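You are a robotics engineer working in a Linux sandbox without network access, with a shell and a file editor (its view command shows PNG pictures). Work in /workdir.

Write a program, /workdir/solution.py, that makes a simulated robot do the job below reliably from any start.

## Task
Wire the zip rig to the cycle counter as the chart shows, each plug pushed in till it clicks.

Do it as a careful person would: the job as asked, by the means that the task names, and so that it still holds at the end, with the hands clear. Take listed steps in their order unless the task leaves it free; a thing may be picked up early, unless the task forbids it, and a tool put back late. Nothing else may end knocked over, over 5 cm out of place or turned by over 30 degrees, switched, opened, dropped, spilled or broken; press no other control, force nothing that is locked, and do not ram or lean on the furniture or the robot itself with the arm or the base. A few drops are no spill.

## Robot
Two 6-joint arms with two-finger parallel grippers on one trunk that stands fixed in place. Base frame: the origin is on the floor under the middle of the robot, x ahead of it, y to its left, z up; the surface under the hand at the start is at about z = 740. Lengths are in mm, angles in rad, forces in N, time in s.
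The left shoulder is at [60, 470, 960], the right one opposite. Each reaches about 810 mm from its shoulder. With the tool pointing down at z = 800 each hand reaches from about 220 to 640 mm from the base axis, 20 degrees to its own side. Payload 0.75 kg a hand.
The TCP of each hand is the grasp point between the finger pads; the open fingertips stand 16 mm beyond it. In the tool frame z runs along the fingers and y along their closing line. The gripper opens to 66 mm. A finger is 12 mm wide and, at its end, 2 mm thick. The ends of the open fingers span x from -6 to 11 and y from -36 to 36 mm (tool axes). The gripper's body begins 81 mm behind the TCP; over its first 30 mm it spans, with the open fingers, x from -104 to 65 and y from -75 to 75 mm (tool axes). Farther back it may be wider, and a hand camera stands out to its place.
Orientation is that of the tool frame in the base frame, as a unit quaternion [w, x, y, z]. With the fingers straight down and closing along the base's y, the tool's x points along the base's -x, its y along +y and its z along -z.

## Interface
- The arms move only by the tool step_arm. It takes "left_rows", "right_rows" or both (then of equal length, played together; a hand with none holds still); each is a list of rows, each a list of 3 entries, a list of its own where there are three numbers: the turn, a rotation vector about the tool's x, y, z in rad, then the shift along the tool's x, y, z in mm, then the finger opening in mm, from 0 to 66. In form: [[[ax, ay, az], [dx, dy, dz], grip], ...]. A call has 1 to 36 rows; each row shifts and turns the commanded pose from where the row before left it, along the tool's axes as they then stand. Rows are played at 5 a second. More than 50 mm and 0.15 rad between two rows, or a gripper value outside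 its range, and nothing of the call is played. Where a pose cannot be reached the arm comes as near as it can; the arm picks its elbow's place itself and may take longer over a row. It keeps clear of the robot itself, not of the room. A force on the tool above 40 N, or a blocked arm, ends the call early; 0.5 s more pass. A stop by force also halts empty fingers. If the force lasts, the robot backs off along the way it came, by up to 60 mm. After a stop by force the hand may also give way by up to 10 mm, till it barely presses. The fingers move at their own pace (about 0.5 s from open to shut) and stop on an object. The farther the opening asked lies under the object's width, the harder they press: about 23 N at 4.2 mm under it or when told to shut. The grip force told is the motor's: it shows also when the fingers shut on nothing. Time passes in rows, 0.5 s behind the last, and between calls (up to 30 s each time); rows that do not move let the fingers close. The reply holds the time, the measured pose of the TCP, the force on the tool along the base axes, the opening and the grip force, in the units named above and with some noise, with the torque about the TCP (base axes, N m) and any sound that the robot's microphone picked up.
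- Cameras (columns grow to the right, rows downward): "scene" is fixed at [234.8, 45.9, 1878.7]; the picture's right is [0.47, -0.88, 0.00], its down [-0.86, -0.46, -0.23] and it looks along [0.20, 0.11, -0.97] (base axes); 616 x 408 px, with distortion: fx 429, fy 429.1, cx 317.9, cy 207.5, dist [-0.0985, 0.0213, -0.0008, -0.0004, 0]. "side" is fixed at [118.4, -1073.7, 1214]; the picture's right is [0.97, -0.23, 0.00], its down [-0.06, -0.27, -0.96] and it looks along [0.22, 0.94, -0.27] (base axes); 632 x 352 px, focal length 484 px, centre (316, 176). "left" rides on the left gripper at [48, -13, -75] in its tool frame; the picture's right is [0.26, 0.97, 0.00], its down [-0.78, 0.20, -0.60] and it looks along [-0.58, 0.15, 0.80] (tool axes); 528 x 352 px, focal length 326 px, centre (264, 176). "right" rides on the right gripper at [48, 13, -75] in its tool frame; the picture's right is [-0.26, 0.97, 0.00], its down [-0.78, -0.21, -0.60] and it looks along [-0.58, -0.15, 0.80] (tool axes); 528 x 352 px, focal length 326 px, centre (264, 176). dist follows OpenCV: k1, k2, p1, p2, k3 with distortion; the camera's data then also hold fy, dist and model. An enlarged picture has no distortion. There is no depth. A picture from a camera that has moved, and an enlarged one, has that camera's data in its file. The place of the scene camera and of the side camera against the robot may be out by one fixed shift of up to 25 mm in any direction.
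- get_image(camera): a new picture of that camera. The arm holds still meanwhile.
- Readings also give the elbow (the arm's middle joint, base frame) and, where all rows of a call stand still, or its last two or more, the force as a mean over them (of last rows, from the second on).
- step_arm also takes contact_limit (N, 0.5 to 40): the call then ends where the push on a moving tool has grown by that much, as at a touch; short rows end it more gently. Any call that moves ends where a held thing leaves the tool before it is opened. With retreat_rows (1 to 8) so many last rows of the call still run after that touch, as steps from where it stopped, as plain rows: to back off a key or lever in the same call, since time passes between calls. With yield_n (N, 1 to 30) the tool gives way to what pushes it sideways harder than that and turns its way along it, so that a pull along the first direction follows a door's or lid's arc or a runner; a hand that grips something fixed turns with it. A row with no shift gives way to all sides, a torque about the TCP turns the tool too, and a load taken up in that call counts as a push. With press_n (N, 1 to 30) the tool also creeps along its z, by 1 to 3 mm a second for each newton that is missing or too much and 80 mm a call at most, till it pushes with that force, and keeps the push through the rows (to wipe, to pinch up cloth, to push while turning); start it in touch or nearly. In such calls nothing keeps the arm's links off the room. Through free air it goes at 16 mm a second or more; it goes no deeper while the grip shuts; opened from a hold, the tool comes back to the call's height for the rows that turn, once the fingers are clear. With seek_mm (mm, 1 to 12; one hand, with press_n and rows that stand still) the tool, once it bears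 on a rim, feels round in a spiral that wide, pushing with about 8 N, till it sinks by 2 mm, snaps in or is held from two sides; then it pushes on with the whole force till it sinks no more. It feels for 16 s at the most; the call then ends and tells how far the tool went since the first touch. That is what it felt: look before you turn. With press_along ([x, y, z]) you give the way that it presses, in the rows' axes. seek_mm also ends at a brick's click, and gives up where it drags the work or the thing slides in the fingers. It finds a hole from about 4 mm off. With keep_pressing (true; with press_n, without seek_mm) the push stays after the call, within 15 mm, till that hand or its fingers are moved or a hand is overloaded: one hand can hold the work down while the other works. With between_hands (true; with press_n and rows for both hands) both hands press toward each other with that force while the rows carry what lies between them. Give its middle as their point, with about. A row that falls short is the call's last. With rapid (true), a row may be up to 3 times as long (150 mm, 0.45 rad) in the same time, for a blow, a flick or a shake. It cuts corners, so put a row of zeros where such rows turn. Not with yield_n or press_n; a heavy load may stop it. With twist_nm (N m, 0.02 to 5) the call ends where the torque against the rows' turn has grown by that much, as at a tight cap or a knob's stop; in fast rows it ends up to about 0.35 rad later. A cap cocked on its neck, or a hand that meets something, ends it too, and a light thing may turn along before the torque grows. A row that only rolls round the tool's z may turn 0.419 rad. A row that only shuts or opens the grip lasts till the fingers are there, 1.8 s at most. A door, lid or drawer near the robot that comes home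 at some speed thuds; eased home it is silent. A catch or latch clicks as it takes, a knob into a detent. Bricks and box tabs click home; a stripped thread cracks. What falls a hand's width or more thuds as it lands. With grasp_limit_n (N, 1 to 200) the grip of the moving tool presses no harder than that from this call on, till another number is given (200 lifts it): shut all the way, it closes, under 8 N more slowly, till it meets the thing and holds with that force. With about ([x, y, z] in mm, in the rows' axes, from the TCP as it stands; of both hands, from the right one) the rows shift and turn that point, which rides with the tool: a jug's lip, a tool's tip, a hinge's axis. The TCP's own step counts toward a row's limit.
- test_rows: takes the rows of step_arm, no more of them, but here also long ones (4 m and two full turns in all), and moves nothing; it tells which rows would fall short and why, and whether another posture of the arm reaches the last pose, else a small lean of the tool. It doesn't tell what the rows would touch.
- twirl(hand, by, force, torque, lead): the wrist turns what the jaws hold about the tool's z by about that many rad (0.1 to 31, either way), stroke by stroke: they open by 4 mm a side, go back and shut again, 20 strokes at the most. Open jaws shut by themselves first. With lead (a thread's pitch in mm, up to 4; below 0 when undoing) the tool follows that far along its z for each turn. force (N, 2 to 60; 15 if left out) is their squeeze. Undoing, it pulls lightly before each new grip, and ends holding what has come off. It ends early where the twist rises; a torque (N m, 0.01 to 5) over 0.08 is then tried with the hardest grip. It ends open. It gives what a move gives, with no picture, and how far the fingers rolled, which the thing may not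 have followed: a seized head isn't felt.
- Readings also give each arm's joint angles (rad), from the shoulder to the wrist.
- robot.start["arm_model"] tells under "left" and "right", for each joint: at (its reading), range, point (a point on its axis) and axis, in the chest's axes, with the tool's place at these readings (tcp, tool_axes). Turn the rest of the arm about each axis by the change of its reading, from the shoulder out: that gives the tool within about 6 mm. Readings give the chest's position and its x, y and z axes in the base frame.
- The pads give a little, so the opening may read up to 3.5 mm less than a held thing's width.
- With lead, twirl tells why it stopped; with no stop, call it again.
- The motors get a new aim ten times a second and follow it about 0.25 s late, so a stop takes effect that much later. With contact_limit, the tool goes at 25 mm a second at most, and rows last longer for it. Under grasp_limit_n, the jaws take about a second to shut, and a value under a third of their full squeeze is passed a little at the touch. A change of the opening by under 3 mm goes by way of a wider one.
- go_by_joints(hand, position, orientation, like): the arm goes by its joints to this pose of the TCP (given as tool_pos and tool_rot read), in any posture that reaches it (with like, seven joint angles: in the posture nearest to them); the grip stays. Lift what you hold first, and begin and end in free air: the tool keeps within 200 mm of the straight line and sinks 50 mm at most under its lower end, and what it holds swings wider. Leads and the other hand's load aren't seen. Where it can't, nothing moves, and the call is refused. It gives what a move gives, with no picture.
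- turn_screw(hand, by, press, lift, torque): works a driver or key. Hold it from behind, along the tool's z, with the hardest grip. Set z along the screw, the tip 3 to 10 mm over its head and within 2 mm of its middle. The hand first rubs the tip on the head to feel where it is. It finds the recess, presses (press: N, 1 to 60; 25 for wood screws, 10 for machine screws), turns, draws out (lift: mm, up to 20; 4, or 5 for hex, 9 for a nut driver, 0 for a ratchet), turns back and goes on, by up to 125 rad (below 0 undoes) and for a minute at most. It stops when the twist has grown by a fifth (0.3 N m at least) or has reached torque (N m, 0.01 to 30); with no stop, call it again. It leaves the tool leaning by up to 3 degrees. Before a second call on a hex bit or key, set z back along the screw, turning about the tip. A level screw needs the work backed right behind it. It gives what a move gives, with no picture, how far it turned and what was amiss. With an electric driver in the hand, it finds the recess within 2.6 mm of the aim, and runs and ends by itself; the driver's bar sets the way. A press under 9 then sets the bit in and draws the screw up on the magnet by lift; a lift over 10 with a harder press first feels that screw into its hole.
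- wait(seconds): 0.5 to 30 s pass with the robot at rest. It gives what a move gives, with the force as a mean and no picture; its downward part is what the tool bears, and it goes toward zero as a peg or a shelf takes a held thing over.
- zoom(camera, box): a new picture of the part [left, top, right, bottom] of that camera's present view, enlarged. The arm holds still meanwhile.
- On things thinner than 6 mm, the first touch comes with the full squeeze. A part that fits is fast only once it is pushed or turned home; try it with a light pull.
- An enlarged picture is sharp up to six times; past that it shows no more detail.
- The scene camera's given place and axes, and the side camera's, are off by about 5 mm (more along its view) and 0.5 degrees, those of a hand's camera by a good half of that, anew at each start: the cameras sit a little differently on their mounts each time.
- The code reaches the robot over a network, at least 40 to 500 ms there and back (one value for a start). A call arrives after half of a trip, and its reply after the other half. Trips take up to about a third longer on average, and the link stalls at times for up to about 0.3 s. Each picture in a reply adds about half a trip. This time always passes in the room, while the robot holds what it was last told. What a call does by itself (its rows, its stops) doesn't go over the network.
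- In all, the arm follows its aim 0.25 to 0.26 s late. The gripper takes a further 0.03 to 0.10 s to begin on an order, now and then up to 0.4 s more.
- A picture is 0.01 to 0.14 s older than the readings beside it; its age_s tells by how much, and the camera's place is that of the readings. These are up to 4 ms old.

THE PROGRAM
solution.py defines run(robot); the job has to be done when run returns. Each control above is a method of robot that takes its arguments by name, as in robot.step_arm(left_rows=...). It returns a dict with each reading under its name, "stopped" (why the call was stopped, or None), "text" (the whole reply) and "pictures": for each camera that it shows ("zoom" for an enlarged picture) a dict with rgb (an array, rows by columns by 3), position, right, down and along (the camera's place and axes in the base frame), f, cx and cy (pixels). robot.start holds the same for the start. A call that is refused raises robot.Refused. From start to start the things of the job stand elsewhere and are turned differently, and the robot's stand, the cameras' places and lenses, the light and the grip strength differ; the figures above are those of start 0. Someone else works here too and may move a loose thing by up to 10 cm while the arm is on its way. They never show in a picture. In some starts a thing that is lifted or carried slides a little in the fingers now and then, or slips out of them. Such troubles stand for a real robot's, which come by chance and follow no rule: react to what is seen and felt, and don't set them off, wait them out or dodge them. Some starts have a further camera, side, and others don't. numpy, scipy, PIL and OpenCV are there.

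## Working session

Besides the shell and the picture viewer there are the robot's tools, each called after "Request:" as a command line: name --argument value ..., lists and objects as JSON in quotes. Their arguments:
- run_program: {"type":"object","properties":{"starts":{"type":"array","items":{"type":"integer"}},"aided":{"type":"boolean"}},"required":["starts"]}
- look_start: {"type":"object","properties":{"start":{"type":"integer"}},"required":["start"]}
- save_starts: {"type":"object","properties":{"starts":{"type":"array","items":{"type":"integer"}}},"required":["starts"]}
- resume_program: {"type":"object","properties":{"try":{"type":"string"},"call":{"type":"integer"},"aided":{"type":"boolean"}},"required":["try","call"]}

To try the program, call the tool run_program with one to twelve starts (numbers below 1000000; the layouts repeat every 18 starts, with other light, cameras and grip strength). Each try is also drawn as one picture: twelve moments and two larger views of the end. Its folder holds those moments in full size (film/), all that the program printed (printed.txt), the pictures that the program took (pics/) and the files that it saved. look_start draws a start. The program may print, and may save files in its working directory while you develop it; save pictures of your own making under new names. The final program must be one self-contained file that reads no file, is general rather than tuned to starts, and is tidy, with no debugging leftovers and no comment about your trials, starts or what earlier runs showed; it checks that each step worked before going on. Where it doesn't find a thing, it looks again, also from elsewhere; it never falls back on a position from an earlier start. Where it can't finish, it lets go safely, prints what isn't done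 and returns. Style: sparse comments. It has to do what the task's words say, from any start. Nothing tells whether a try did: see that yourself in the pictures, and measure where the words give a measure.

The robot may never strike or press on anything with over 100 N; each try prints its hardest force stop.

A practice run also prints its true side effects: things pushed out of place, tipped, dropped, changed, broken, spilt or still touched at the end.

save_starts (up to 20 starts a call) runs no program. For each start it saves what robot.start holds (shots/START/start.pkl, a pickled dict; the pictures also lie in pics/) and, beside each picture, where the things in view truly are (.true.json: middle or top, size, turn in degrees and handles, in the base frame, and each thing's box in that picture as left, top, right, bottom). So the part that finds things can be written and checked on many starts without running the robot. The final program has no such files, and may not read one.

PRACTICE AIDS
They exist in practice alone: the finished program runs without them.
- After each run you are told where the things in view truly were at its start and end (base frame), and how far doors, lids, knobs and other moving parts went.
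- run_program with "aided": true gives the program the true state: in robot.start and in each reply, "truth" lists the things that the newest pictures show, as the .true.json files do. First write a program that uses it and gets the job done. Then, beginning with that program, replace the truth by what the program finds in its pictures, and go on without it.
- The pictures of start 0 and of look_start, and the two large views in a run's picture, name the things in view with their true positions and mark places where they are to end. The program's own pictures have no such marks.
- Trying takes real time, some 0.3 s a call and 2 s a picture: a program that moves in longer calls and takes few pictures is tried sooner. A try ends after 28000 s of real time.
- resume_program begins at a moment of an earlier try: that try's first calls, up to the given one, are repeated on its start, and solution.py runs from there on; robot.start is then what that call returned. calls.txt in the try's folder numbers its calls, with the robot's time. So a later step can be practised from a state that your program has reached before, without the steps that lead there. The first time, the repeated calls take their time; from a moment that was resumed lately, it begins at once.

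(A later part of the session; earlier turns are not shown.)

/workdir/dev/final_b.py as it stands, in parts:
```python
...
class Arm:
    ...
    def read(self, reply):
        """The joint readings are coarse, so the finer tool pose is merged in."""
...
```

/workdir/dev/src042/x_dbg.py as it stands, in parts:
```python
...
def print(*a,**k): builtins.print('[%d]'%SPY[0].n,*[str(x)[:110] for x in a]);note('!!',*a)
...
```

```bash
cd /workdir; cat src/g_room.py src/d_plug.py
```

```text
@dataclass(eq=False)
class Socket:
    panel: Panel
    index: int
    side: int
    colour: str
    seated: bool = False
    doubtful: bool = False
    roll: float = 0.0
    push: "Push" = None
    tries: int = 0
    failures: list = field(default_factory=list)

    @property
    def mouth(self):
        return self.panel.sockets[self.index]

    @property
    def axis(self):
        return self.panel.axes[:, 0]

    def plug_at(self, depth, roll=0.0):
        """A plug in line with the socket, its pin so deep in it."""
        return Plug(self.colour, self.mouth + (depth - TIP) * self.axis, self.panel.axes @ turn(X * np.radians(roll)))

    def depth(self, plug):
        return (plug.centre - self.mouth) @ self.axis + TIP

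    def winding(self, plug):
        """How far a plug must turn to point into the socket without looping its lead, which trails inward."""
        return self.side * ((self.side * plug.yaw + 135) % 360 - 135)

    def find_plug(self, view):
        """The plug that sticks in the socket, or None."""
        mask, spread = likeness(view, self.colour), np.array([6, 1.5, 1.5, 0.3, 0.05, 0.05])
        fits = [fit_plug(view, mask, self.plug_at(depth, self.roll + roll), spread, (5, 3, 2, 1, 0.6))
                for depth in (30, 22, 14) for roll in (0, 45)]
        note("   in socket", self.colour, ["%.2f/%.1f" % (f.score, self.depth(f)) for f in fits])  # DBG
        fits = [fit for fit in fits if fit.score > 0.55 and self.depth(fit) > 10 and fit.axes[:, 0] @ self.axis > 0.99
                and np.linalg.norm(np.cross(fit.centre - self.mouth, self.axis)) < 4.5]
        return max(fits, key=lambda fit: fit.score, default=None)


@dataclass(frozen=True)
class Part:
    """A place along a plug to take it by: how thick it is there, and how wide the fingers open for it."""

    at: float
    width: float
    opening: float

    @property
    def flanks(self):
        """The table beside it that the closing fingers sweep."""
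        ys = np.arange(max(self.width / 2, 5.5), self.opening / 2 + 3)
        return patch(self.at + np.arange(-9, 10, 2), np.r_[ys, -ys])


BY_BODY, BY_BOOT, BY_PIN = Part(0, BODY_WIDTH, 23), Part(-29, 6, 12.5), Part(32, 2 * PIN_RADIUS, 12.5)


def block(*spans):
    return list(itertools.product(*(np.linspace(low, high, 2 + int((high - low) / 35)) for low, high in spans)))


HAND = np.array(block((-28, 28), (-75, 75), (-110, -75)) + block((35, 66), (-25, 25), (-105, -68))
                + block((-104, -55), (-35, 35), (-135, -85)) + block((-35, 35), (-35, 35), (-230, -110)))
STAND_FRONT, STAND_TOP = 178.0, 839.0


def fingers(opening):
    return np.array([[x, sign * (opening / 2 + y), 16 - 58 * t] for t in np.linspace(0, 1, 7) for sign in (-1, 1)
                     for x in (-6 - 24 * t, 8 + 22 * t) for y in (0, 2 + 26 * t)])


def gap_to_stand(arm, p, R, opening):
    """How far the hand, where the robot reckons it to be, stays off the robot's own stand."""
    q = arm.ik(p, R)
    p, R, _ = arm.fk(q + arm.sag(q))
    x, _, z = (p + np.r_[HAND, fingers(opening)] @ R.T).T
    return np.maximum(x - STAND_FRONT, 2 * (z - STAND_TOP)).min()


def tool_pose(plug, hold):
    """Where the tool is when the plug, held like this, lies there. A hold is a plug in the tool's frame."""
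    R = plug.axes @ hold.axes.T
    return plug.centre - R @ hold.centre, R


def hold_for(colour, tilt=30, lean=0, part=BY_BODY, yaw=0):
    """The hold that a plug on the table gets from fingers whose tips just clear the table."""
    R = attitude(yaw, tilt, lean)
    along = (BODY_WIDTH / 2 - 1 + (fingers(part.width) @ R[2]).min() - R[2, 0]) / R[2, 2]
    return Plug(colour, np.array([1, 0, along]) - part.at * R[0], R.T)


def squared(hold):
    """The pads turn a plug till its sides lie flat on them."""
    along = unit(hold.axes[:, 0] * [1, 0, 1])
    return Plug(hold.colour, hold.centre, np.column_stack([along, Y, np.cross(along, Y)]))


def in_room(hold, p, R):
    return Plug(hold.colour, p + R @ hold.centre, R @ hold.axes, hold.score)


def in_tool(plug, p, R):
    return Plug(plug.colour, R.T @ (plug.centre - p), R.T @ plug.axes, plug.score)


def levelled(plug):
    return Plug(plug.colour, np.r_[plug.centre[:2], np.clip(plug.centre[2], REST_Z, REST_Z + 8)], heading(plug.yaw))


class Room:
    """What is known of the table: the boxes, their sockets, the loose plugs and the bare places."""

    CELLS = np.dstack([*np.mgrid[190:650:2, -700:700:2], np.full((230, 700), TABLE + 3)])

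    def __init__(self, panels):
        self.panels, self.sockets, self.loose = panels, [], []
        self.clutter = np.ones(self.CELLS.shape[:2])
        self.others = {colour: np.zeros_like(self.clutter) for colour in HUES}

    def clearance(self, p, R, opening, hold=None):
        """The least gap between the hand, with what it holds, and anything that stands on the table."""
        body = p + HAND @ R.T
        points = [body, p + fingers(opening) @ R.T]
        if hold:
            points.append(p + (hold.centre + np.outer([-20, 0, 15, 30, TIP], hold.axes[:, 0])) @ R.T)
        points = np.concatenate(points)
        gaps = [body[:, 2].min() - TABLE - 12] + [-panel.depth(points).max() for panel in self.panels]
        gaps += [panel.x + 105 - points[:, 0].max() for panel in self.panels]
        for socket in self.sockets:
            if socket.seated:
                gaps.append((abs(points - socket.mouth + 30 * socket.axis) - [30, 7, 7]).max(axis=1).min())
        return min(gaps)

    def open_sockets(self, colour=None):
        return [s for s in self.sockets if not s.seated and colour in (None, s.colour)]

    def plugs(self, colour):
        return [plug for plug in self.loose if plug.colour == colour]

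    def missing(self, *colours):
        """How many plugs, of these colours or of all, are neither seated nor known to lie somewhere."""
        return sum(max(0, len(self.open_sockets(colour)) - len(self.plugs(colour))) for colour in colours or HUES)

    def forget(self, plug):
        self.loose = [p for p in self.loose if p.colour != plug.colour or np.linalg.norm(p.centre - plug.centre) > 30]

    def note(self, view, least):
        lit, masks = np.float32(view.rgb.max(axis=2) > 55), {colour: likeness(view, colour) for colour in HUES}
        middle = patch(range(-12, 13, 3), (-5, 0, 5))
        for colour in {socket.colour for socket in self.open_sockets()}:
            for plug in self.plugs(colour):
                if (seen_share(view, lit, plug, middle).min() > 0.5
                        and seen_share(view, masks[colour], plug, middle).mean() < 0.45):
                    self.forget(plug)
            for plug in find_plugs(view, colour, self.panels, least if self.missing(colour) else CLEAR):
                same = [p for p in self.plugs(colour) if np.linalg.norm(p.centre - plug.centre) < 8]
                if all(plug.score > p.score - 0.15 for p in same):
                    self.forget(plug)
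                    self.loose.append(plug)
        pixels = view.project(self.CELLS)
        shown = in_picture(view, pixels) & (sample(cv2.erode(lit, np.ones((5, 5))), pixels) > 0.9)
        self.clutter[shown] = 1 - sample(bare_table(view), pixels)[shown]
        for colour, layer in self.others.items():
            layer[shown] = sample(other_leads(masks, colour), pixels)[shown]

    def share(self, layer, plug, points):
        """How much of a layer of the map lies at these points round a plug."""
        cells = (plug.centre + points @ plug.axes.T - self.CELLS[0, 0]).reshape(-1, 3)[:, :2] / 2
        return map_coordinates(layer, cells.T, order=1).mean()

    def crowding(self, plug, part):
        """How much of other leads lies where the fingers would land on it or take it along."""
        flanks = plug.centre + part.flanks @ plug.axes.T
        plug_beside = any((abs((flanks - other.centre) @ other.axes) < [18, 10, 20]).all(axis=2).any()
                          for other in self.loose if other.colour != plug.colour)
        return max(0, self.share(self.others[plug.colour], plug, part.flanks) - 0.03) + 0.08 * plug_beside

    def overlaid(self, plug):
        """Whether another lead lies across the plug's front half, so that it would be lifted along."""
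        return all(self.share(self.others[plug.colour], plug, patch(range(10, 52, 2), (y,))) > 0.06 for y in (-11, 11))


HUES = {"red": (-40, 10), "orange": (15, 33), "yellow": (38, 80), "green": (110, 170), "white": None}


def ramp(value, low, high):
    return np.clip((value - low) / (high - low), 0, 1)


def off_colour(hue, colour):
    """How many degrees a hue lies outside the colour's range; negative inside."""
    low, high = HUES[colour]
    return abs((hue - (low + high) / 2 + 180) % 360 - 180) - (high - low) / 2


def likeness(view, colour):
    """For each pixel, from 0 to 1, how well it passes for the lead of this colour."""
    rgb = cv2.GaussianBlur(np.float32(view.rgb), (0, 0), 0.7)
    hue, saturation, value = cv2.split(cv2.cvtColor(rgb, cv2.COLOR_RGB2HSV))
    if HUES[colour] is None:
        bluish = abs(hue - 210) < 50
        return ramp(saturation, 0.3 + 0.1 * bluish, 0.18 + 0.08 * bluish) * ramp(rgb.min(axis=2), 50, 85)
    return ramp(off_colour(hue, colour), 3.5, 0) * ramp(saturation, 0.2, 0.42) * ramp(value, 25, 50)


def other_leads(masks, colour):
    others = np.max([mask for other, mask in masks.items() if other != colour], axis=0)
    return cv2.morphologyEx(others * (masks[colour] < others), cv2.MORPH_OPEN, np.ones((3, 3)))


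def bare_table(view):
    hue, saturation, value = cv2.split(cv2.cvtColor(np.float32(view.rgb), cv2.COLOR_RGB2HSV))
    return np.float32((abs(hue - 206) < 18) & (saturation > 0.3) & (value > 70))


def hoops(*sections):
    angles = np.linspace(0, 2 * np.pi, 48, endpoint=False)
    return np.array([[x, r * np.cos(a), r * np.sin(a)] for x, r in sections for a in angles])


def rounded_box(half, radius):
    ways = unit(np.array(list(itertools.product((0.0, 1.0), repeat=3))[1:]))
    return np.array([(np.array(half) - radius + radius * way) * signs
                     for way in ways for signs in itertools.product((-1, 1), repeat=3)])


BODY = rounded_box([14.85, 6.85, 6.85], 2.65)
BOOT = hoops((-14.85, 4.4), (-24.75, 3.0))
PIN = hoops((15, PIN_RADIUS), (TIP, PIN_RADIUS))
CORD = hoops((-25, 2.0), (-33, 3.5))
RING = hoops((0, RING_RADIUS))


def sample(image, pixels):
    return cv2.remap(image, np.float32(pixels), None, cv2.INTER_LINEAR, borderMode=cv2.BORDER_REPLICATE)


def in_picture(view, pixels, margin=2):
    return np.all((pixels > margin) & (pixels < np.array(view.rgb.shape[1::-1]) - 1 - margin), axis=-1)


def silhouette(view, centre, axes, solids, covers):
    """Points about a millimetre apart on the outline of some convex solids, and their outward normals."""
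    hulls = []
    for solid in solids + covers:
        pixels = view.project(centre + solid @ axes.T)
        order = cv2.convexHull(np.float32(pixels), returnPoints=False)[:, 0]
        order = np.r_[order, order[0]]
        sides = np.diff(pixels[order], axis=0)
        hulls.append((solid[order], pixels[order], unit(sides[:, ::-1] * [1, -1]), np.linalg.norm(sides, axis=1)))
    scale, points, normals = view.scale(centre), [], []
    for hull in hulls[:len(solids)]:
        corners, _, outward, lengths = hull
        run = np.r_[0, np.cumsum(lengths)]
        marks = np.arange(0, run[-1], scale)
        on = np.column_stack([np.interp(marks, run, corners[:, k]) for k in range(3)])
        pixels = view.project(centre + on @ axes.T)
        free = in_picture(view, pixels)
        for other in hulls:
            if other is not hull:
                free &= ((pixels[:, None] - other[1][:-1]) * other[2]).sum(axis=2).max(axis=1) > 0.5 * scale
        points.append(on[free])
        normals.append(outward[np.searchsorted(run, marks[free], side="right") - 1])
    return np.concatenate(points), np.concatenate(normals)


def find_edges(view, mask, pixels, normals, reach, gap, depth):
    """Along each normal, the sharpest step out of the mask, and how clear it is."""
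    steps = np.arange(-reach, reach + 0.1, 0.25)
    line = pixels[:, None] + steps[:, None] * normals[:, None]
    rgb, out = np.float32(view.rgb), normals[:, None]
    slope = np.linalg.norm(sample(rgb, line + 0.7 * out) - sample(rgb, line - 0.7 * out), axis=2)
    within = np.max([sample(mask, line - k * gap * out) for k in range(1, depth + 1)], axis=0)
    clear = within * (1 - sample(mask, line + gap * out))
    best = (slope * clear * np.exp(-0.7 * (steps / reach) ** 2)).argmax(axis=1)
    each = np.arange(len(pixels))
    contrast = slope / (np.linalg.norm(sample(rgb, line), axis=2) + 20)
    return line[each, best], (clear * ramp(contrast, 0.04, 0.14))[each, best]


def fit_outline(view, mask, centre, axes, spread, solids, covers, reaches):
    """Moves a model till its outline lies on the mask's edges. Also gives the share that does."""
    def placed(change):
        return centre + axes @ change[:3], axes @ turn(change[3:])

    def misses(change):
        p, R = placed(change)
        return ((view.project(p + points @ R.T) - edges) * normals).sum(axis=1)

    change, scale = np.zeros(6), view.scale(centre)
    noise = max(0.5, 0.12 * scale)
    for reach in reaches:
        p, R = placed(change)
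        points, normals = silhouette(view, p, R, solids, covers)
        if len(points) < 20:
            return centre, axes, 0.0
        edges, clear = find_edges(view, mask, view.project(p + points @ R.T), normals,
                                  max(2, reach * scale), max(1.5, 0.4 * scale), int(np.clip(1.6 * scale, 1, 6)))
        for _ in range(4):
            miss = misses(change)
            slopes = np.column_stack([(misses(change + 1e-4 * way) - miss) / 1e-4 for way in np.eye(6)])
            weight = clear / (1 + (miss / max(noise, 0.3 * reach * scale)) ** 2) / noise ** 2 / 4
            change -= np.linalg.solve(slopes.T * weight @ slopes + np.diag(1 / spread ** 2),
                                      slopes.T * weight @ miss + change / spread ** 2)
    fit_outline.last = edges, clear, misses(change)  # DBG
    return *placed(change), np.mean((clear > 0.4) & (abs(misses(change)) < 2.5 * noise))


@dataclass(eq=False)
class Plug:
    """The middle of a plug's body, and its axes with x along the pin."""

    colour: str
    centre: np.ndarray
    axes: np.ndarray
    score: float = 0.0

    @property
    def yaw(self):
        return np.degrees(np.arctan2(self.axes[1, 0], self.axes[0, 0]))

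    @property
    def on_edge(self):
        return abs(self.axes[2, 1:]).min() > 0.25


LOG = []  # DBG
CLEAR = 0.6  # the score of a plug that is seen beyond doubt
LYING = np.array([8, 8, 1, 0.05, 0.05, 0.3])  # how freely a fit may shift and turn the plug
HELD = np.array([5, 1, 5, 0.03, 0.2, 0.03])


def fit_plug(view, mask, guess, spread, reaches, in_front=()):
    covers = [PIN, CORD] + [(solid - guess.centre) @ guess.axes for solid in in_front]
    fit = fit_outline(view, mask, guess.centre, guess.axes, spread, [BODY, BOOT], covers, reaches)
    return Plug(guess.colour, *fit)


def seen_share(view, mask, plug, points):
    pixels = view.project(plug.centre + np.atleast_3d(points) @ plug.axes.T)
    return sample(mask, pixels) * in_picture(view, pixels)


def patch(xs, ys):
    return np.array([[[x, y, 0.0] for x in xs] for y in ys])


def right_way_round(view, mask, bare, plug):
    """Above 0 if the cord trails behind the plug, its boot has the body's colour, and its pin has not."""
    fan = np.array([[r * heading(a)[:, 0] for a in np.linspace(-1, 1, 21) * 0.55 * r] for r in range(20, 75, 5)])
    behind, ahead = (seen_share(view, mask, plug, way * fan).max(axis=1).mean() for way in (-1, 1))
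    body, *ends = (sample(np.float32(view.rgb), view.project(plug.centre + patch(xs, (-2, 0, 2)) @ plug.axes.T))
                   for xs in (range(-8, 9, 2), range(-24, -16), range(17, 25)))
    shade = np.median(body, axis=(0, 1))
    brightness = np.linalg.norm(shade) + 1
    boot, pin = (ramp(np.linalg.norm(end - shade, axis=2) / brightness, 0.4, 0.2).mean() for end in ends)
    no_pin = seen_share(view, bare, plug, patch(range(18, 43, 2), (-1, 0, 1))).mean()
    return boot - pin + 0.5 * (behind - ahead - no_pin)


def on_open_table(view, panels, point):
    low = view.position + np.linspace(0.6, 1, 20)[:, None] * (point - view.position)
    return 150 < point[0] < 680 and abs(point[1]) < 720 and not any(p.depth(low).max() > 0 for p in panels)


def find_plugs(view, colour, panels, least):
    """The plugs of this colour that lie on the table: places where the lead is thick, tried both ways round."""
    mask, bare, lit, plugs = likeness(view, colour), bare_table(view), np.float32(view.rgb.max(axis=2) > 55), []
    bridged = cv2.morphologyEx(mask, cv2.MORPH_CLOSE, cv2.getStructuringElement(cv2.MORPH_ELLIPSE, (9, 9)))
    mask = np.maximum(mask, bridged * (1 - bare))
    thickness = cv2.distanceTransform(np.uint8(mask > 0.5), cv2.DIST_L2, 5)
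    pixels = np.dstack(np.meshgrid(np.arange(mask.shape[1]), np.arange(mask.shape[0])))
    places = view.on_level(pixels, REST_Z)
    distance = (places - view.position) @ view.axes[:, 2]
    thickness *= distance / view.f * (distance < 600)
    for _ in range(12):
        peak = np.unravel_index(thickness.argmax(), mask.shape)
        if thickness[peak] < 4.5:
            break
        near = np.linalg.norm(places - places[peak], axis=2) < max(30, 2.5 * thickness[peak])
        core = places[near & (thickness > 0.65 * thickness[peak])]
        wide, thickness[near] = thickness[peak] > 14, 0
        if wide or len(core) < 6 or not on_open_table(view, panels, core.mean(axis=0)):
            continue
        long = np.linalg.eigh(np.cov(core[:, :2].T))[1][:, 1]
        fits = [fit_plug(view, mask, Plug(colour, core.mean(axis=0), heading(yaw)), LYING, (6, 4, 2.5, 1.5, 1))
                for yaw in np.degrees(np.arctan2(long[1], long[0])) + np.array([0, 180])]
        ways = {plug: right_way_round(view, mask, bare, plug) for plug in fits}
        best = max(fits, key=lambda plug: plug.score + 0.5 * ways[plug])
        filled = seen_share(view, mask, best, patch(range(-22, 12, 2), (-2, 0, 2))).mean()
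        flanked = seen_share(view, bare, best, patch(range(-24, 30, 2), (-17, -13, 13, 17))).mean()
        in_box = max(panel.depth(best.centre + TIP * best.axes[:, 0]) for panel in panels) > 8
        best.score *= seen_share(view, lit, best, patch(range(-60, 61, 4), (0,))).mean()
        LOG.append((best, filled, flanked, ways[best]))  # DBG
        if best.score > least and ways[best] > least - 0.3 and filled > 0.7 and flanked > 0.4 and not in_box:
            plugs.append(best)
    return plugs


def fit_held(view, guess, width):
    """A plug between the fingers, which may have slid or tipped from the guess. Its roll about the pin is ignored."""
    mask, on_edge, fits = likeness(view, guess.colour), width > BODY_WIDTH + 1.7, []
    near_finger = [view.tcp + view.tool @ v for v in fingers(width + 1.5) if v[1] * view.eye[1] > 0 and v[2] > -20]
    roll, spread = turn(X * on_edge * np.pi / 4), HELD + 0.2 * on_edge * np.eye(6)[3]
    for shift, pitch in itertools.product(((0, 0, 0), (7, 0, 0), (-7, 0, 0), (0, 0, -6)), (0, 0.3, -0.3)):
        start = Plug(guess.colour, guess.centre + guess.axes @ shift, guess.axes @ turn(Y * pitch) @ roll)
        fit = fit_plug(view, mask, start, spread, (5, 3, 2, 1, 0.6, 0.6), [near_finger])
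        fit.axes = fit.axes @ turn(X * angle_about(X, Y, fit.axes.T @ guess.axes[:, 1]))
        left_out = seen_share(view, mask, fit, patch((17, 18, 19), (-5, -4, 4, 5)) + 6 * Z).mean()
        fit.score -= 0.4 * left_out + (np.linalg.norm(fit.centre - guess.centre) / 35) ** 2
        fits.append(fit)
    return max(fits, key=lambda fit: fit.score)


def pin_covered(view, plug):
    """How much of a coloured lead shows across the pin. The pin's own reflections end at its sides."""
    leads = np.max([likeness(view, colour) for colour in HUES if HUES[colour]], axis=0)
    left, middle, right = seen_share(view, leads, plug, patch(range(26, 48), (5.5, 0, -5.5)) + 2 * Z).mean(axis=1)
    return min(middle, max(left, right))


def ring_offset(view, mouth, axes, plug):
    """How far, along its panel, a socket's pale ring lies from where it is expected; zero if it isn't clear."""
    red = np.float32(view.rgb[..., 0])
    around = mouth + patch(range(-13, 14), range(-13, 14))[..., ::-1] @ axes.T
    dark, pale = np.percentile(sample(red, view.project(around)), [25, 85])
    covers = [(plug.centre + solid @ plug.axes.T - mouth) @ axes for solid in (PIN, BODY)]
    seen, _, score = fit_outline(view, ramp((red - dark) / (pale - dark + 1), 0.35, 0.65), mouth, axes,
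                                 np.array([0.05, 3, 3, 1e-3, 1e-3, 1e-3]), [RING], covers, (3, 2, 1, 0.6))
    return (seen - mouth) * (score > 0.2)
```

```bash
cd /workdir; cat src/a_geom.py src/b_arm.py; cat w/ed.py w/load.py w/top.py w/tr.py w/sv.py
```

```text
"""Wire the zip rig to the cycle counter as the chart shows. Lengths in mm, base frame."""
import copy
import itertools
from contextlib import contextmanager
from dataclasses import dataclass, field

import cv2
import numpy as np
from scipy.ndimage import map_coordinates
from scipy.optimize import least_squares
from scipy.spatial.transform import Rotation

TABLE = 740.0
SOCKET_Z = TABLE + 40
PITCH = 45.0
RING_RADIUS = 9.75
BODY_LENGTH, BODY_WIDTH, PIN_LENGTH, PIN_RADIUS = 30.0, 14.0, 30.0, 3.2
REST_Z = TABLE + BODY_WIDTH / 2
TIP = BODY_LENGTH / 2 + PIN_LENGTH
X, Y, Z = np.eye(3)


class Trouble(Exception):
    pass


def turn(vector):
    return cv2.Rodrigues(np.asarray(vector, float))[0]


def turn_vector(R):
    return Rotation.from_matrix(R).as_rotvec()


def unit(v):
    return v / np.linalg.norm(v, axis=-1, keepdims=True)


def angle_about(axis, a, b):
    return np.arctan2(axis @ np.cross(a, b), a @ b - (a @ axis) * (b @ axis))


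def heading(degrees):
    return turn(Z * np.radians(degrees))


def attitude(yaw, tilt=0.0, roll=0.0):
    """Tool axes for a level plug that points along yaw, with the wrist tilted back over its cable."""
    return heading(yaw) @ turn(X * np.radians(roll)) @ turn(-Y * np.radians(tilt)) @ np.diag([-1.0, 1, -1])


class Arm:
    """One arm in true coordinates: joint offsets, sag and friction are taken out here."""

    JOINTS = [0, 1, 3, 4, 5, 6]
    STIFFNESS = np.array([65, 400, 340, 16, 56, 16]) * 1e3
    PLAY = np.array([4, 3, 2.9, 2, 1.5, 3.5]) * 1e-3
    DRAG = np.array([0.4, 0.4, 0.4, 0, 0, 0])

    def __init__(self, robot, name):
        self.robot, self.name = robot, name
        self.side = 1 if name == "left" else -1
        model, chest = robot.start["arm_model"][name], np.round(robot.start["chest position"])
        self.zero = np.array(model["at"])[self.JOINTS]
        self.limits = np.array(model["range"])[self.JOINTS]
        self.axes = unit(np.array(model["axis"])[self.JOINTS])
        self.points = np.array(model["point"])[self.JOINTS] + chest
        self.tcp = np.array(model["tcp"]) + chest
        self.tool = Rotation.from_matrix(np.array(model["tool_axes"]).T).as_matrix()
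        self.errors = np.zeros(12)  # joint offsets, the camera's shift, the camera's turn
        self.read(robot.start)
        self.first_view = View(self, robot.start["pictures"][name])
        self.eye, self.eye_axes = self.first_view.eye, self.first_view.eye_axes
        self.command, self.opening, self.in_step = self.q.copy(), 66.0, False
        self.trim, self.sense, self.clicks = np.zeros(6), np.zeros(6), 0

    def fk(self, q):
        R, t, axes, points = np.eye(3), np.zeros(3), [], []
        for axis, point, angle in zip(self.axes, self.points, q - self.zero):
            axes.append(R @ axis)
            points.append(t + R @ point)
            R = R @ turn(axis * angle)
            t = points[-1] - R @ point
        p, axes = t + R @ self.tcp, np.array(axes)
        return p, R @ self.tool, np.vstack([np.cross(axes, p - points).T, axes.T])

    def ik(self, p, R):
        """Joint readings that put the tool truly at this pose; out of reach, the elbow is straight."""
        a, (shoulder, elbow, wrist) = self.axes, self.points[[1, 2, 4]]
        spin = R @ self.tool.T
        aim = p - spin @ (self.tcp - wrist) - shoulder
        d = np.zeros(6)
        d[0] = angle_about(a[0], wrist - shoulder, aim)
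        upper, fore = elbow - shoulder, wrist - elbow
        cosine = (aim @ aim - upper @ upper - fore @ fore) / 2 / np.linalg.norm(upper) / np.linalg.norm(fore)
        d[2] = np.arccos(np.clip(cosine, -1, 1)) - angle_about(a[2], upper, fore)
        d[1] = angle_about(a[1], upper + turn(a[2] * d[2]) @ fore, turn(-a[0] * d[0]) @ aim)
        rest = (turn(a[0] * d[0]) @ turn(a[1] * d[1]) @ turn(a[2] * d[2])).T @ spin
        d[4] = np.arccos(np.clip(-a[3] @ rest @ -a[5], -1, 1)) - angle_about(a[4], a[3], a[5])
        d[3] = angle_about(a[3], turn(a[4] * d[4]) @ a[5], rest @ a[5])
        d[5] = angle_about(a[5], a[4], (turn(a[3] * d[3]) @ turn(a[4] * d[4])).T @ rest @ a[4])
        return (self.zero + d - self.errors[:6] + np.pi) % (2 * np.pi) - np.pi

    def at_ease(self, q, spare=1.0):
        """Away from the joints' ends, the straight elbow and the straight wrist."""
        margin = spare * np.array([0.1, 0.06, 0.55, 0.1, 0.08, 0.08])
        return q[4] > 0.25 * spare and all(q > self.limits[:, 0] + margin) and all(q < self.limits[:, 1] - margin)

    def reaches(self, p, R):
        return self.at_ease(self.ik(p, R))

    def pose(self, q=None):
        return self.fk((self.q if q is None else q) + self.errors[:6])[:2]

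    def read(self, reply):
        """The joint readings are coarse, so the finer tool pose is merged in."""
        q = np.array(reply[self.name + "_joint angles"])[self.JOINTS]
        p, R, J = self.fk(q)
        seen = Rotation.from_quat(np.roll(reply[self.name + "_tool_rot"], -1)).as_matrix()
        miss = np.r_[reply[self.name + "_tool_pos"] - p, turn_vector(seen @ R.T)]
        weight = np.repeat([12.0, 1200.0], 3)
        system = np.vstack([J * weight[:, None], np.eye(6) * 1200])
        self.q = q + np.linalg.lstsq(system, np.r_[miss * weight, np.zeros(6)], rcond=None)[0]
        self.width = reply[self.name + "_width"]
        self.force = np.array(reply[self.name + "_ft_force"])

    def sag(self, q, sense=0, bend=0):
        """How far the command must lead the joints: for gravity, for a further bend, and for friction in this sense."""
        p, R, _ = self.fk(q)
        radius = np.hypot(*(p - 200 * R[:, 2] - self.points[1])[:2])
        load = np.array([0, -0.047 * radius, -9, 0, 0, 0]) * 1e-3 + bend
        return load + sense * (self.PLAY + self.DRAG * abs(load))

    def lag(self, q, bend=0):
        return self.sag(q, self.sense, bend) + self.trim

    def give(self, q, point, force):
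        """How far the joints bend under this force at this point."""
        p, _, J = self.fk(q + self.errors[:6])
        return J.T @ np.r_[force, np.cross(point - p, force)] / self.STIFFNESS

    def line(self, start, goal, step):
        """Joint waypoints: the tool goes straight and turns the way the joints would."""
        (a, Ra), (b, Rb) = self.pose(start), self.pose(goal)
        n = max(np.linalg.norm(b - a) / step, abs(goal - start).max() / 0.09,
                np.linalg.norm(turn_vector(Ra.T @ Rb)) / 0.09)
        shares = np.linspace(0, 1, int(n) + 2)[1:-1]
        if n > 2:
            shares = np.r_[shares, (shares[-1] + 2) / 3]
        turns = [self.pose(start + s * (goal - start))[1] for s in shares]
        return [self.ik(a + s * (b - a), R) for s, R in zip(shares, turns)] + [goal]

    def rows(self, commands):
        rows, last = [], self.command
        for command in commands:
            parts = 1
            while True:
                poses = [self.fk(q)[:2] for q in np.linspace(last, command, parts + 1)]
                steps = [(turn_vector(Ra.T @ Rb), Ra.T @ (b - a)) for (a, Ra), (b, Rb) in zip(poses, poses[1:])]
                if all(np.linalg.norm(w) < 0.14 and np.linalg.norm(d) < 48 for w, d in steps):
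                    break
                parts += 1
            rows += [[w.tolist(), d.tolist(), self.opening] for w, d in steps]
            last = command
        return rows

    def play(self, commands):
        rows, self.command = self.rows(commands), commands[-1]
        for i in range(0, len(rows), 36):
            reply = self.robot.step_arm(**{self.name + "_rows": rows[i:i + 36]})
            self.read(reply)
            self.clicks += "snap" in reply["text"] or "click" in reply["text"]
            if reply["stopped"] or "out of reach" in reply["text"]:
                self.command = self.q + (0 if reply["stopped"] else self.lag(self.q))
                self.in_step = False
                raise Trouble(reply["stopped"] or f"the {self.name} hand fell short of its aim")

    def swing(self, goal):
        """Goes by the joints through free air. Rows are relative, and this makes the commanded pose known again."""
        self.sense = np.where(abs(goal - self.q) > 0.02, np.sign(goal - self.q), self.sense)
        self.trim[:] = 0
        command = goal + self.lag(goal)
        p, R, _ = self.fk(command)
        quaternion = np.roll(Rotation.from_matrix(R).as_quat(), 1)
        self.in_step = False
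        reply = self.robot.go_by_joints(hand=self.name, position=p.tolist(), orientation=quaternion.tolist(),
                                        like=np.insert(goal, 2, 0).tolist())
        self.read(reply)
        note("swing", self.name, self.q - goal, reply["stopped"], reply["time_s"])  # DBG
        if reply["stopped"] or abs(self.q - goal).max() > 0.15:
            self.command = self.q.copy()
            raise Trouble(reply["stopped"] or f"the {self.name} arm didn't get there")
        self.command, self.in_step = command, True

    def crook(self):
        """A straight elbow may fold the wrong way and stick at its stop, unless it is first bent on its own."""
        if self.q[2] < 0.15:
            self.swing(self.q)
        if self.q[2] < 0.5:
            self.swing(np.r_[self.q[:2], 0.6, self.q[3:]])

    def allows(self, path):
        """Whether the robot would follow this path without meeting itself."""
        rows, (p, R, _) = [], self.fk(self.command)
        for q in path[::-1][::1 + len(path) // 36][::-1]:
            a, Ra, _ = self.fk(q + self.lag(q))
            rows.append([turn_vector(R.T @ Ra).tolist(), (R.T @ (a - p)).tolist(), self.opening])
            p, R = a, Ra
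        try:
            return "fall short" not in self.robot.test_rows(**{self.name + "_rows": rows})["text"]
        except self.robot.Refused:
            return False

    def follow(self, path, learn=True):
        commands, last = [], self.q
        for q in path:
            self.sense = np.where(abs(q - last) > 1.2e-3, np.sign(q - last), self.sense)
            commands.append(q + self.lag(q))
            last = q
        self.play(commands)
        if learn:
            self.trim = np.clip(self.trim + 0.8 * np.clip(last - self.q, -0.012, 0.012), -0.04, 0.04)

    def move(self, p, R, step=35, within=None, tries=4):
        goal = self.ik(np.asarray(p, float), R)
        for _ in range(tries if within else 1):
            self.follow(self.line(self.q, goal, step))
            if within and np.linalg.norm(self.pose()[0] - p) < within:
                break

    def grip(self, opening):
        if opening != self.opening:
            self.opening = float(opening)
            self.play([self.command] * 3)

    def view(self):
        return View(self, self.robot.get_image(camera=self.name)["pictures"][self.name])

    def close_view(self, points):
        """An enlarged picture round these points."""
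        whole = copy.copy(self.first_view)
        whole.q = self.q
        whole.locate(self.errors)
        pixels, size = whole.project(points), np.array(whole.rgb.shape[1::-1])
        half = size * np.clip(((np.ptp(pixels, axis=0) + 50) / size).max(), 0.3, 1) / 2
        middle = np.clip((pixels.min(axis=0) + pixels.max(axis=0)) / 2, half, size - half)
        box = [int(v) for v in np.r_[middle - half, middle + half]]
        return View(self, self.robot.zoom(camera=self.name, box=box)["pictures"]["zoom"])

    def viewpoint(self, target, distance, yaw, pitch, roll=0, aside=(-0.3, -0.11)):
        """The tool pose from which a row along y at the target shows level, and aside from the fingers."""
        sight = heading(yaw) @ turn(Y * np.radians(pitch)) @ X
        up = unit(np.cross(sight, Y))
        camera = np.column_stack([np.cross(up, sight), up, sight]) @ turn(Z * np.radians(roll))
        R = camera @ turn([aside[0], aside[1] * self.side, 0]) @ self.eye_axes.T
        return target - distance * sight - R @ self.eye, R


class View:
    """A picture of a hand camera."""

    def __init__(self, arm, picture):
        self.arm, self.q, self.rgb = arm, arm.q.copy(), picture["rgb"]
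        self.f, self.centre = picture["f"], np.array([picture["cx"], picture["cy"]]) - 0.5
        p, R, _ = arm.fk(self.q)
        self.eye = R.T @ (picture["position"] - p)
        self.eye_axes = R.T @ np.column_stack([picture[k] for k in ("right", "down", "along")])
        self.locate(arm.errors)

    def locate(self, errors):
        self.tcp, self.tool, _ = self.arm.fk(self.q + errors[:6])
        self.position = self.tcp + self.tool @ (self.eye + errors[6:9])
        self.axes = self.tool @ turn(errors[9:]) @ self.eye_axes

    def project(self, points):
        v = (np.asarray(points) - self.position) @ self.axes
        return self.f * v[..., :2] / np.maximum(v[..., 2:], 1) + self.centre

    def ray(self, pixels):
        v = (np.asarray(pixels) - self.centre) / self.f
        return np.concatenate([v, np.ones_like(v[..., :1])], -1) @ self.axes.T

    def on_level(self, pixels, z):
        ray = self.ray(pixels)
        return self.position + ray * (z - self.position[2]) / np.minimum(ray[..., 2:], -1e-3)

    def scale(self, point):
        return self.f / ((point - self.position) @ self.axes[:, 2])


def sub(path, old, new):
    s=open(path).read()
    assert s.count(old)==1,(path,old[:60],s.count(old))
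    open(path,'w').write(s.replace(old,new))
def between(path,a,b,new):
    s=open(path).read()
    i=s.index(a);j=s.index(b,i) if b else len(s)
    open(path,'w').write(s[:i]+new+s[j:])
a,b,c,d,e,g,h,p,j,x=['/workdir/src/'+n+'.py' for n in 'a_geom b_arm c_panel d_plug e_chart g_room h_push i_plan j_job x_dbg'.split()]
import pickle,glob,sys
def source(*names):
    return ''.join(open(f).read() for n in names for f in sorted(glob.glob(f'/workdir/src/{n}_*.py')))
exec(source(*'abcdefghij'))
sys.path.insert(0,'/workdir/w')
from mont import mont
np.set_printoptions(precision=2,suppress=True,linewidth=200)
class Rb: pass
def load(run):
    D=pickle.load(open(f'/workdir/runs/{run}/dump.pkl','rb'))
    rb=Rb();rb.start=D['start'];A={h:Arm(rb,h) for h in ('left','right')}
    for a,e in zip(A.values(),D['errors']): a.errors=e
    V=[]
    for d in D['views']:
        a=A[d['hand']];a.q=d['q'];p=dict(d['pic']);p['rgb']=cv2.imdecode(d['png'],1);v=View(a,p);v.d=d;v.tag=d['tag'];v.run=run;V.append(v)
    return D,A,V
def bgr(v): return v.rgb[...,::-1].copy()
def note(*a): pass
exec(open('/workdir/w/load.py').read())
def top(views,x0=120,x1=600,y0=-420,y1=620,k=0.75):
    G=np.dstack([*np.meshgrid(np.arange(x1,x0,-1/k),np.arange(y1,y0,-1/k),indexing='ij')]);G=np.dstack([G,np.full(G.shape[:2],743.)])
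    out=np.zeros((*G.shape[:2],3),np.uint8)
    for v in views:
        px=v.project(G);ok=in_picture(v,px)&((G-v.position)@v.axes[:,2]>50);im=sample(bgr(v),px);ok&=(im.max(2)>45)|(out.max(2)==0);out[ok]=im[ok]
    return out
if __name__=='__main__':
    D,A,V=load(sys.argv[1]);ims=[]
    for a in sys.argv[2:]:
        lo,hi=(int(x) for x in (a+'-'+a).split('-')[:2])
        vs=[v for v in V if lo<=v.d['n']<=hi and v.tag in('overlook','grasp')]
        im=top(vs);cv2.putText(im,a,(3,16),0,.6,(0,255,255),2);ims.append(im)
    mont(ims,'w/m.png',2)
import pickle,sys,numpy as np
D=pickle.load(open(f'/workdir/runs/{sys.argv[1]}/dump.pkl','rb'));last={}
for d in D['views']:
    for col in sys.argv[2:]:
        T=[(tuple(int(v) for v in t[1]),int(t[2])) for t in d['truth'] if t[0]==col]
        for t in T:
            if all(np.linalg.norm(np.subtract(t[0],o[0]))>8 for o in last.get(col,[])): print(d['n'],d['tag'],col,t)
        last[col]=T if len(T)==2 else T+last.get(col,[])[:2]
exec(open('/workdir/w/load.py').read())
D,A,V=load(sys.argv[1]);lo,hi=int(sys.argv[2]),int(sys.argv[3]);ims=[]
for v in V:
    if lo<=v.d['n']<=hi:
        im=cv2.rotate(bgr(v),cv2.ROTATE_180);cv2.putText(im,'%d %s'%(v.d['n'],v.tag),(3,16),0,.6,(0,255,255),2);ims.append(im)
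        if len(sys.argv)>4: print(v.d['n'],[(c,np.round(p).tolist(),round(y),t) for c,p,y,t in v.d['truth'] if c==sys.argv[4]],'tcp',v.tcp,'w',v.d['width'])
mont(ims,'w/m.png',3)
```

```bash
cd /workdir; grep -n -E "==|spot|grip |plug:|laid|pre " runs/047_start261/log.txt | cut -c1-200 | head -70; python3 w/tr.py 047_start261 white | head -40
```

```text
12:[102] == 4 orange [568.3 547.3 746.8] 87 [573.4 247.3 780. ]
13:[108] grip left 0 [0. 0.] False 8.0 clutter 0.0 False
14:[109] pre 1.0 [567.5 547.  749.3] [-0.9 -0.4  2.7] 0.23
18:[113] spot [459.  547.3 747. ] 75.0
19:[117] laid [ 1.7 -0.7  1.8] 12.8 [0.5 1.1 3.2]
20:[119] == 2 green [537.6 458.4 746.9] 89 [572.9 337.3 780. ]
21:[126] grip left 0 [ 22. -15.] True 3.99 clutter 0.0 False
22:[127] pre 1.0 [537.6 459.4 746.7] [-0.   1.1 -0.1] 0.34
46:[157] == 4 orange [461.5 549.  746.7] 76 [573.4 247.3 780. ]
47:[164] grip left 0 [30.  0.] True 0.88 clutter 0.0 False
48:[165] pre 1.0 [460.8 548.1 747.9] [-0.9  0.5  1.2] 0.55
73:[197] == 3 orange [516.2 -90.1 746.7] -80 [576.2 -18.4 780. ]
75:[206] grip right 0 [0. 8.] False 9.6 clutter 0.0 False
76:[207] pre 1.0 [ 528.8 -100.9  748.9] [-0.3  0.6  2.2] -1.3
80:[213] spot [ 447.  -131.4  747. ] -75.0
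81:[217] laid [ 0.8 -1.3  4.3] 13.0 [-6.3 -6.5  4. ]
82:[219] == 3 orange [ 447.  -131.4  747. ] -75 [576.2 -18.4 780. ]
83:[226] grip right 0 [30.  0.] True 2.1 clutter 0.0 False
84:[227] pre 1.0 [ 451.5 -132.9  748.6] [-0.1  1.7  1.9] -0.82
111:[262] == 2 red [ 402.3 -171.   746.8] -91 [575.9  26.6 780. ]
112:[269] grip right 0 [30.  0.] True 3.5 clutter 0.0 False
113:[270] pre 0.93 [ 403.  -170.8  746.9] [ 0.9 -0.3  0.1] -0.68
137:[301] == 1 white [ 385.8 -273.1  747.1] -89 [575.6  71.6 780. ]
138:[308] grip right 0 [0. 0.] False 8.0 clutter 0.0 False
139:[309] pre 1.0 [ 385.7 -271.9  748.6] [-0.2  0.3  1.8] -1.19
143:[313] spot [ 303.  -152.1  747. ] -75.0
144:[319] laid [1.1 1.2 3.5] 13.0 [-3.9 -5.1  2.8]
145:[321] == 1 white [ 303.  -152.1  747. ] -75 [575.6  71.6 780. ]
146:[328] grip right 0 [180.   0.] False 10.0 clutter 0.0 False
147:[329] pre 1.0 [ 304.6 -176.   747.6] [-0.7 -0.3  0.7] 0.06
151:[333] spot [303.  -85.6 747. ] -75.0
152:[338] laid [-0.2  1.1  2.7] 12.8 [2.5 0.2 2.9]
153:[340] == 1 white [303.  -85.6 747. ] -75 [575.6  71.6 780. ]
154:[347] grip right 0 [180.   0.] False 10.0 clutter 0.0 False
155:[348] pre 1.0 [ 303.3 -124.7  747.9] [-0.7 -0.   0.9] 0.06
159:[354] spot [297.  -64.7 747. ] -75.0
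160:[358] laid [0.1 0.9 2.1] 13.0 [-3.4 -6.4  2.9]
161:[360] == 1 white [297.  -64.7 747. ] -75 [575.6  71.6 780. ]
164:[368] grip left -29 [15. 12.] False 13.4 clutter 0.0 False
165:[370] pre 0.9 [ 263.9 -101.9  750.2] [-1.  -3.4  3.1] -0.9
169:[374] !! white plug: the fingers didn't close on it alone
172:[414] == 3 white [364.7 372.7 746.8] 81 [573.1 292.3 780. ]
173:[420] grip left 0 [30.  0.] True 0.74 clutter 0.0 False
174:[421] pre 1.0 [363.9 371.9 747.7] [-1.2 -0.5  0.9] 1.35
198:[451] == 4 green [ 528.2 -187.1  746.9] -107 [576.5 -63.4 780. ]
200:[460] grip right 0 [22. 15.] True 5.15 clutter 0.0 False
201:[461] pre 1.0 [ 528.5 -188.7  746.3] [ 0.4 -1.4 -0.6] -0.93
224:[492] == 0 yellow [ 260.7 -210.   746.6] -87 [575.3 116.6 780. ]
225:[499] grip right 0 [ 0. -8.] False 9.6 clutter 0.0 False
226:[500] pre 1.0 [ 262.3 -209.3  747.7] [0.8 0.7 0.9] -0.49
230:[504] spot [ 297. -150.  747.] -75.0
231:[508] laid [0.1 1.  1.8] 13.0 [-3.4 -7.   4. ]
232:[510] == 0 yellow [ 297. -150.  747.] -75 [575.3 116.6 780. ]
234:[518] grip left 0 [30.  0.] True 2.61 clutter 0.0 False
235:[519] pre 1.0 [ 302.4 -154.6  749.1] [-0.2 -1.6  2.4] -0.14
327:[739] == 0 red [407.6 515.7 746.7] 100 [572.5 427.3 780. ]
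328:[745] grip left 0 [22.  0.] True 0.85 clutter 0.0 False
329:[746] pre 1.0 [406.8 517.1 746.8] [-0.8  1.5  0.1] 0.18
352:[776] == 1 white [ 274.9 -436.1  747. ] -174 [575.6  71.6 780. ]
392:[891] == 1 white [216.7 666.7 747. ] 84 [575.6  71.6 780. ]
393:[897] grip left 0 [22. 15.] True 29.6 clutter 0.14 False
394:[898] pre 0.25 [220.7 666.8 746.8] [ 4.   0.1 -0.2] 9.32
395:[898] !! white plug: it isn't where it was seen
402:[919] == 1 white [ 274.8 -435.7  747. ] -174 [575.6  71.6 780. ]
403:[925] grip right 0 [10. -8.] False 34.13 clutter 0.14 False
404:[926] pre 0.0 [ 274.4 -440.3  746.8] [-0.4 -4.6 -0.1] 1.73
405:[926] !! white plug: it isn't where it was seen
5 sight_sockets white ((367, 382, 747), 91)
5 sight_sockets white ((382, -284, 747), -89)
325 overlook white ((293, -184, 747), -142)
344 overlook white ((291, -130, 747), -161)
364 overlook white ((251, -102, 752), -166)
428 see_hold white ((515, 289, 780), 1)
457 overlook white ((567, 290, 780), 0)
514 overlook white ((245, -41, 750), 156)
528 see_hold white ((209, -111, 747), -164)
```

```bash
cd /workdir; cat > w/sp.py <<'E'
import glob,re,sys,pickle,numpy as np
# for each lay-down: where the plug was, the spot, and where it was next taken up
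for f in sorted(glob.glob('runs/0[34][0-9]_*/log.txt')):
    L=open(f).read().split('\n');cur=None;pend={}
    for l in L:
        m=re.search(r'== (\d) (\w+) \[(.*?)\] (-?\d+) \[(.*?)\]',l)
        if m:
            c=np.array(m[3].replace(',',' ').split(),float);s=np.array(m[5].replace(',',' ').split(),float);key=(m[1],m[2],s[1]>180)
            cur=(key,c,int(m[4]),s)
            if key in pend:
                c0,y0,sp,ys=pend.pop(key)
                print(f[5:17],'px%d'%s[0],'%-6s'%m[2],'sy%4d'%s[1],'from',c0[:2].round(),y0,'spot',sp[:2].round(),round(ys),'found d',(c-sp)[:2].round(),'dyaw',round((int(m[4])-ys+180)%360-180))
        m=re.search(r'spot \[(.*?)\] (-?[\d.]+)',l)
        if m and cur: pend[cur[0]]=(cur[1],cur[2],np.array(m[1].replace(',',' ').split(),float),float(m[2]))
E
python3 w/sp.py | wc -l; python3 w/sp.py | tail -70
```

```text
120
038_start161 px512 orange sy 245 from [487. 461.] 89 spot [285. 161.] 75 found d [-0.  5.] dyaw 2
038_start161 px512 orange sy 245 from [285. 166.] 77 spot [285. 340.] 75 found d [0. 0.] dyaw 0
038_start161 px513 yellow sy 380 from [225. 485.] 88 spot [291. 451.] 75 found d [0. 0.] dyaw 0
038_start162 px573 white  sy  69 from [ 347. -218.] -82 spot [ 363. -128.] -75 found d [0. 0.] dyaw 0
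038_start163 px515 yellow sy 233 from [192. 296.] 93 spot [285. 296.] 75 found d [0. 0.] dyaw 0
038_start165 px524 yellow sy 107 from [ 212. -266.] -98 spot [ 285. -147.] -75 found d [0. 0.] dyaw 0
041_start223 px513 yellow sy 284 from [193. 410.] 95 spot [285. 409.] 75 found d [0. 0.] dyaw 0
043_start227 px521 yellow sy  64 from [ 239. -240.] -88 spot [ 291. -135.] -75 found d [0. 0.] dyaw 0
043_start228 px524 red    sy 322 from [337. 251.] 88 spot [339. 341.] 75 found d [7. 3.] dyaw -8
043_start233 px513 orange sy 244 from [488. 461.] 90 spot [351. 611.] 75 found d [-2.  3.] dyaw 10
043_start233 px513 white  sy  69 from [ 374. -168.] -99 spot [ 285. -140.] -75 found d [  0. -13.] dyaw -19
043_start233 px513 yellow sy 114 from [ 195. -158.] -91 spot [ 285. -160.] -75 found d [0. 0.] dyaw 0
043_start233 px514 yellow sy 379 from [225. 485.] 86 spot [309. 534.] 75 found d [0. 0.] dyaw 0
043_start234 px573 white  sy  68 from [ 347. -219.] -83 spot [ 363. -128.] -75 found d [0. 0.] dyaw 0
044_start233 px513 orange sy 245 from [488. 462.] 90 spot [351. 612.] 75 found d [-1.  1.] dyaw 5
044_start233 px514 yellow sy 380 from [226. 486.] 86 spot [309. 482.] 73 found d [0. 0.] dyaw 0
044_start235 px515 yellow sy 232 from [192. 296.] 92 spot [285. 296.] 75 found d [0. 0.] dyaw 0
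044_start236 px517 white  sy  65 from [ 248. -239.] -93 spot [ 297. -150.] -75 found d [0. 0.] dyaw 0
044_start237 px526 yellow sy 108 from [ 212. -266.] -98 spot [ 285. -146.] -75 found d [0. 0.] dyaw 0
044_start238 px515 yellow sy 229 from [220. 226.] 92 spot [285. 226.] 75 found d [0. 0.] dyaw 0
044_start239 px524 yellow sy  15 from [ 203. -275.] -94 spot [ 285. -275.] -75 found d [ 0. -3.] dyaw 0
044_start240 px574 white  sy  61 from [ 367. -180.] -80 spot [ 297. -151.] -75 found d [ 0. -0.] dyaw -12
044_start241 px513 yellow sy 285 from [193. 411.] 95 spot [285. 411.] 75 found d [0. 0.] dyaw 0
044_start242 px522 green  sy 238 from [487. 360.] 92 spot [411. 510.] 75 found d [0. 0.] dyaw 0
044_start242 px525 green  sy-161 from [ 512. -192.] -41 spot [ 411. -191.] -44 found d [0. 0.] dyaw 0
044_start243 px572 orange sy 247 from [568. 548.] 85 spot [459. 548.] 75 found d [-2.  0.] dyaw 0
044_start243 px575 orange sy -17 from [515. -90.] -81 spot [453. -66.] -75 found d [0. 0.] dyaw 0
044_start243 px574 white  sy  72 from [ 385. -273.] -88 spot [ 315. -149.] -75 found d [0. 0.] dyaw 0
044_start243 px574 white  sy  72 from [ 315. -149.] -75 spot [ 375. -112.] -75 found d [0. 0.] dyaw 0
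044_start243 px574 white  sy  72 from [ 375. -112.] -75 spot [ 357. -128.] -72 found d [0. 0.] dyaw 0
044_start243 px574 yellow sy 117 from [ 262. -210.] -90 spot [ 303. -150.] -75 found d [0. 0.] dyaw 0
044_start243 px571 yellow sy 382 from [255. 434.] 91 spot [297. 451.] 68 found d [0. 0.] dyaw 0
044_start244 px519 red    sy -24 from [ 339. -148.] -90 spot [ 381. -148.] -75 found d [0. 0.] dyaw 0
044_start245 px521 yellow sy  64 from [ 240. -240.] -87 spot [ 291. -143.] -75 found d [0. 0.] dyaw 0
044_start245 px523 yellow sy 329 from [211. 404.] 88 spot [285. 404.] 75 found d [0. 0.] dyaw 0
045_start246 px522 green  sy 232 from [491. 383.] 103 spot [393. 344.] 75 found d [-92. -60.] dyaw 35
045_start247 px522 yellow sy 232 from [207. 226.] 92 spot [285. 226.] 75 found d [0. 0.] dyaw 0
045_start248 px523 white  sy  20 from [ 263. -175.] -105 spot [ 303. -200.] -75 found d [0. 0.] dyaw 0
045_start248 px523 yellow sy  65 from [ 241. -226.] -91 spot [ 303. -136.] -75 found d [0. 0.] dyaw 0
045_start249 px529 white  sy -28 from [ 214. -258.] -98 spot [ 303. -259.] -75 found d [ 0. -1.] dyaw -1
045_start249 px528 yellow sy 281 from [211. 334.] 58 spot [285. 334.] 60 found d [0. 0.] dyaw 0
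045_start250 px522 red    sy -74 from [ 212. -337.] -99 spot [ 285. -337.] -75 found d [0. 0.] dyaw 0
045_start250 px522 yellow sy  15 from [ 196. -197.] -101 spot [ 285. -158.] -75 found d [0. 0.] dyaw 0
045_start251 px512 orange sy 244 from [488. 460.] 90 spot [351. 611.] 75 found d [-2. -0.] dyaw 7
045_start251 px513 yellow sy 379 from [226. 484.] 87 spot [327. 416.] 67 found d [-0. -1.] dyaw -15
045_start252 px573 white  sy  69 from [ 348. -218.] -83 spot [ 363. -128.] -75 found d [0. 0.] dyaw 0
045_start253 px515 yellow sy 231 from [191. 297.] 92 spot [285. 296.] 75 found d [0. 0.] dyaw 0
045_start255 px524 yellow sy 107 from [ 212. -266.] -98 spot [ 285. -147.] -75 found d [0. 0.] dyaw 0
045_start256 px516 yellow sy 229 from [220. 227.] 95 spot [321. 227.] 75 found d [0. 0.] dyaw 0
045_start256 px515 white  sy -80 from [ 290. -332.] -82 spot [ 327. -333.] -75 found d [0. 0.] dyaw 0
045_start257 px523 yellow sy  15 from [ 202. -276.] -95 spot [ 285. -276.] -75 found d [-1. -3.] dyaw 1
045_start257 px524 yellow sy 279 from [241. 379.] 66 spot [285. 380.] 65 found d [0. 0.] dyaw 0
047_start256 px516 yellow sy 229 from [220. 228.] 96 spot [285. 226.] 75 found d [0. 0.] dyaw 0
047_start259 px515 yellow sy 285 from [195. 411.] 95 spot [285. 411.] 75 found d [0. 0.] dyaw 0
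047_start260 px523 green  sy 240 from [489. 361.] 94 spot [411. 511.] 75 found d [0. 0.] dyaw 0
047_start261 px573 orange sy 247 from [568. 547.] 87 spot [459. 547.] 75 found d [2. 2.] dyaw 1
047_start261 px576 orange sy -18 from [516. -90.] -80 spot [ 447. -131.] -75 found d [0. 0.] dyaw 0
047_start261 px575 white  sy  71 from [ 386. -273.] -89 spot [ 303. -152.] -75 found d [0. 0.] dyaw 0
047_start261 px575 white  sy  71 from [ 303. -152.] -75 spot [303. -86.] -75 found d [0. 0.] dyaw 0
047_start261 px575 white  sy  71 from [303. -86.] -75 spot [297. -65.] -75 found d [0. 0.] dyaw 0
047_start261 px575 yellow sy 116 from [ 261. -210.] -87 spot [ 297. -150.] -75 found d [0. 0.] dyaw 0
047_start262 px514 yellow sy 330 from [243. 539.] 87 spot [309. 516.] 75 found d [0. 0.] dyaw 0
047_start263 px522 yellow sy  64 from [ 240. -239.] -87 spot [ 291. -149.] -75 found d [0. 0.] dyaw 0
047_start263 px523 yellow sy 330 from [210. 405.] 87 spot [285. 431.] 71 found d [0. 0.] dyaw 0
047_start265 px522 yellow sy 232 from [206. 226.] 93 spot [285. 226.] 75 found d [0. 0.] dyaw 0
047_start266 px526 yellow sy  65 from [ 243. -225.] -92 spot [ 291. -134.] -75 found d [0. 0.] dyaw 0
047_start267 px527 white  sy -28 from [ 214. -259.] -98 spot [ 297. -230.] -75 found d [-0. -2.] dyaw 2
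047_start267 px526 yellow sy 281 from [217. 268.] 95 spot [285. 268.] 75 found d [0. 0.] dyaw 0
047_start268 px522 red    sy -73 from [ 212. -337.] -98 spot [ 285. -337.] -75 found d [0. 0.] dyaw 0
047_start268 px522 yellow sy  16 from [ 195. -197.] -95 spot [ 285. -196.] -75 found d [0. 0.] dyaw 0
```

```bash
cd /workdir; python3 w/top.py 047_start261 63-101 302-309 320-329 340-348
```

```text
(no output)
```

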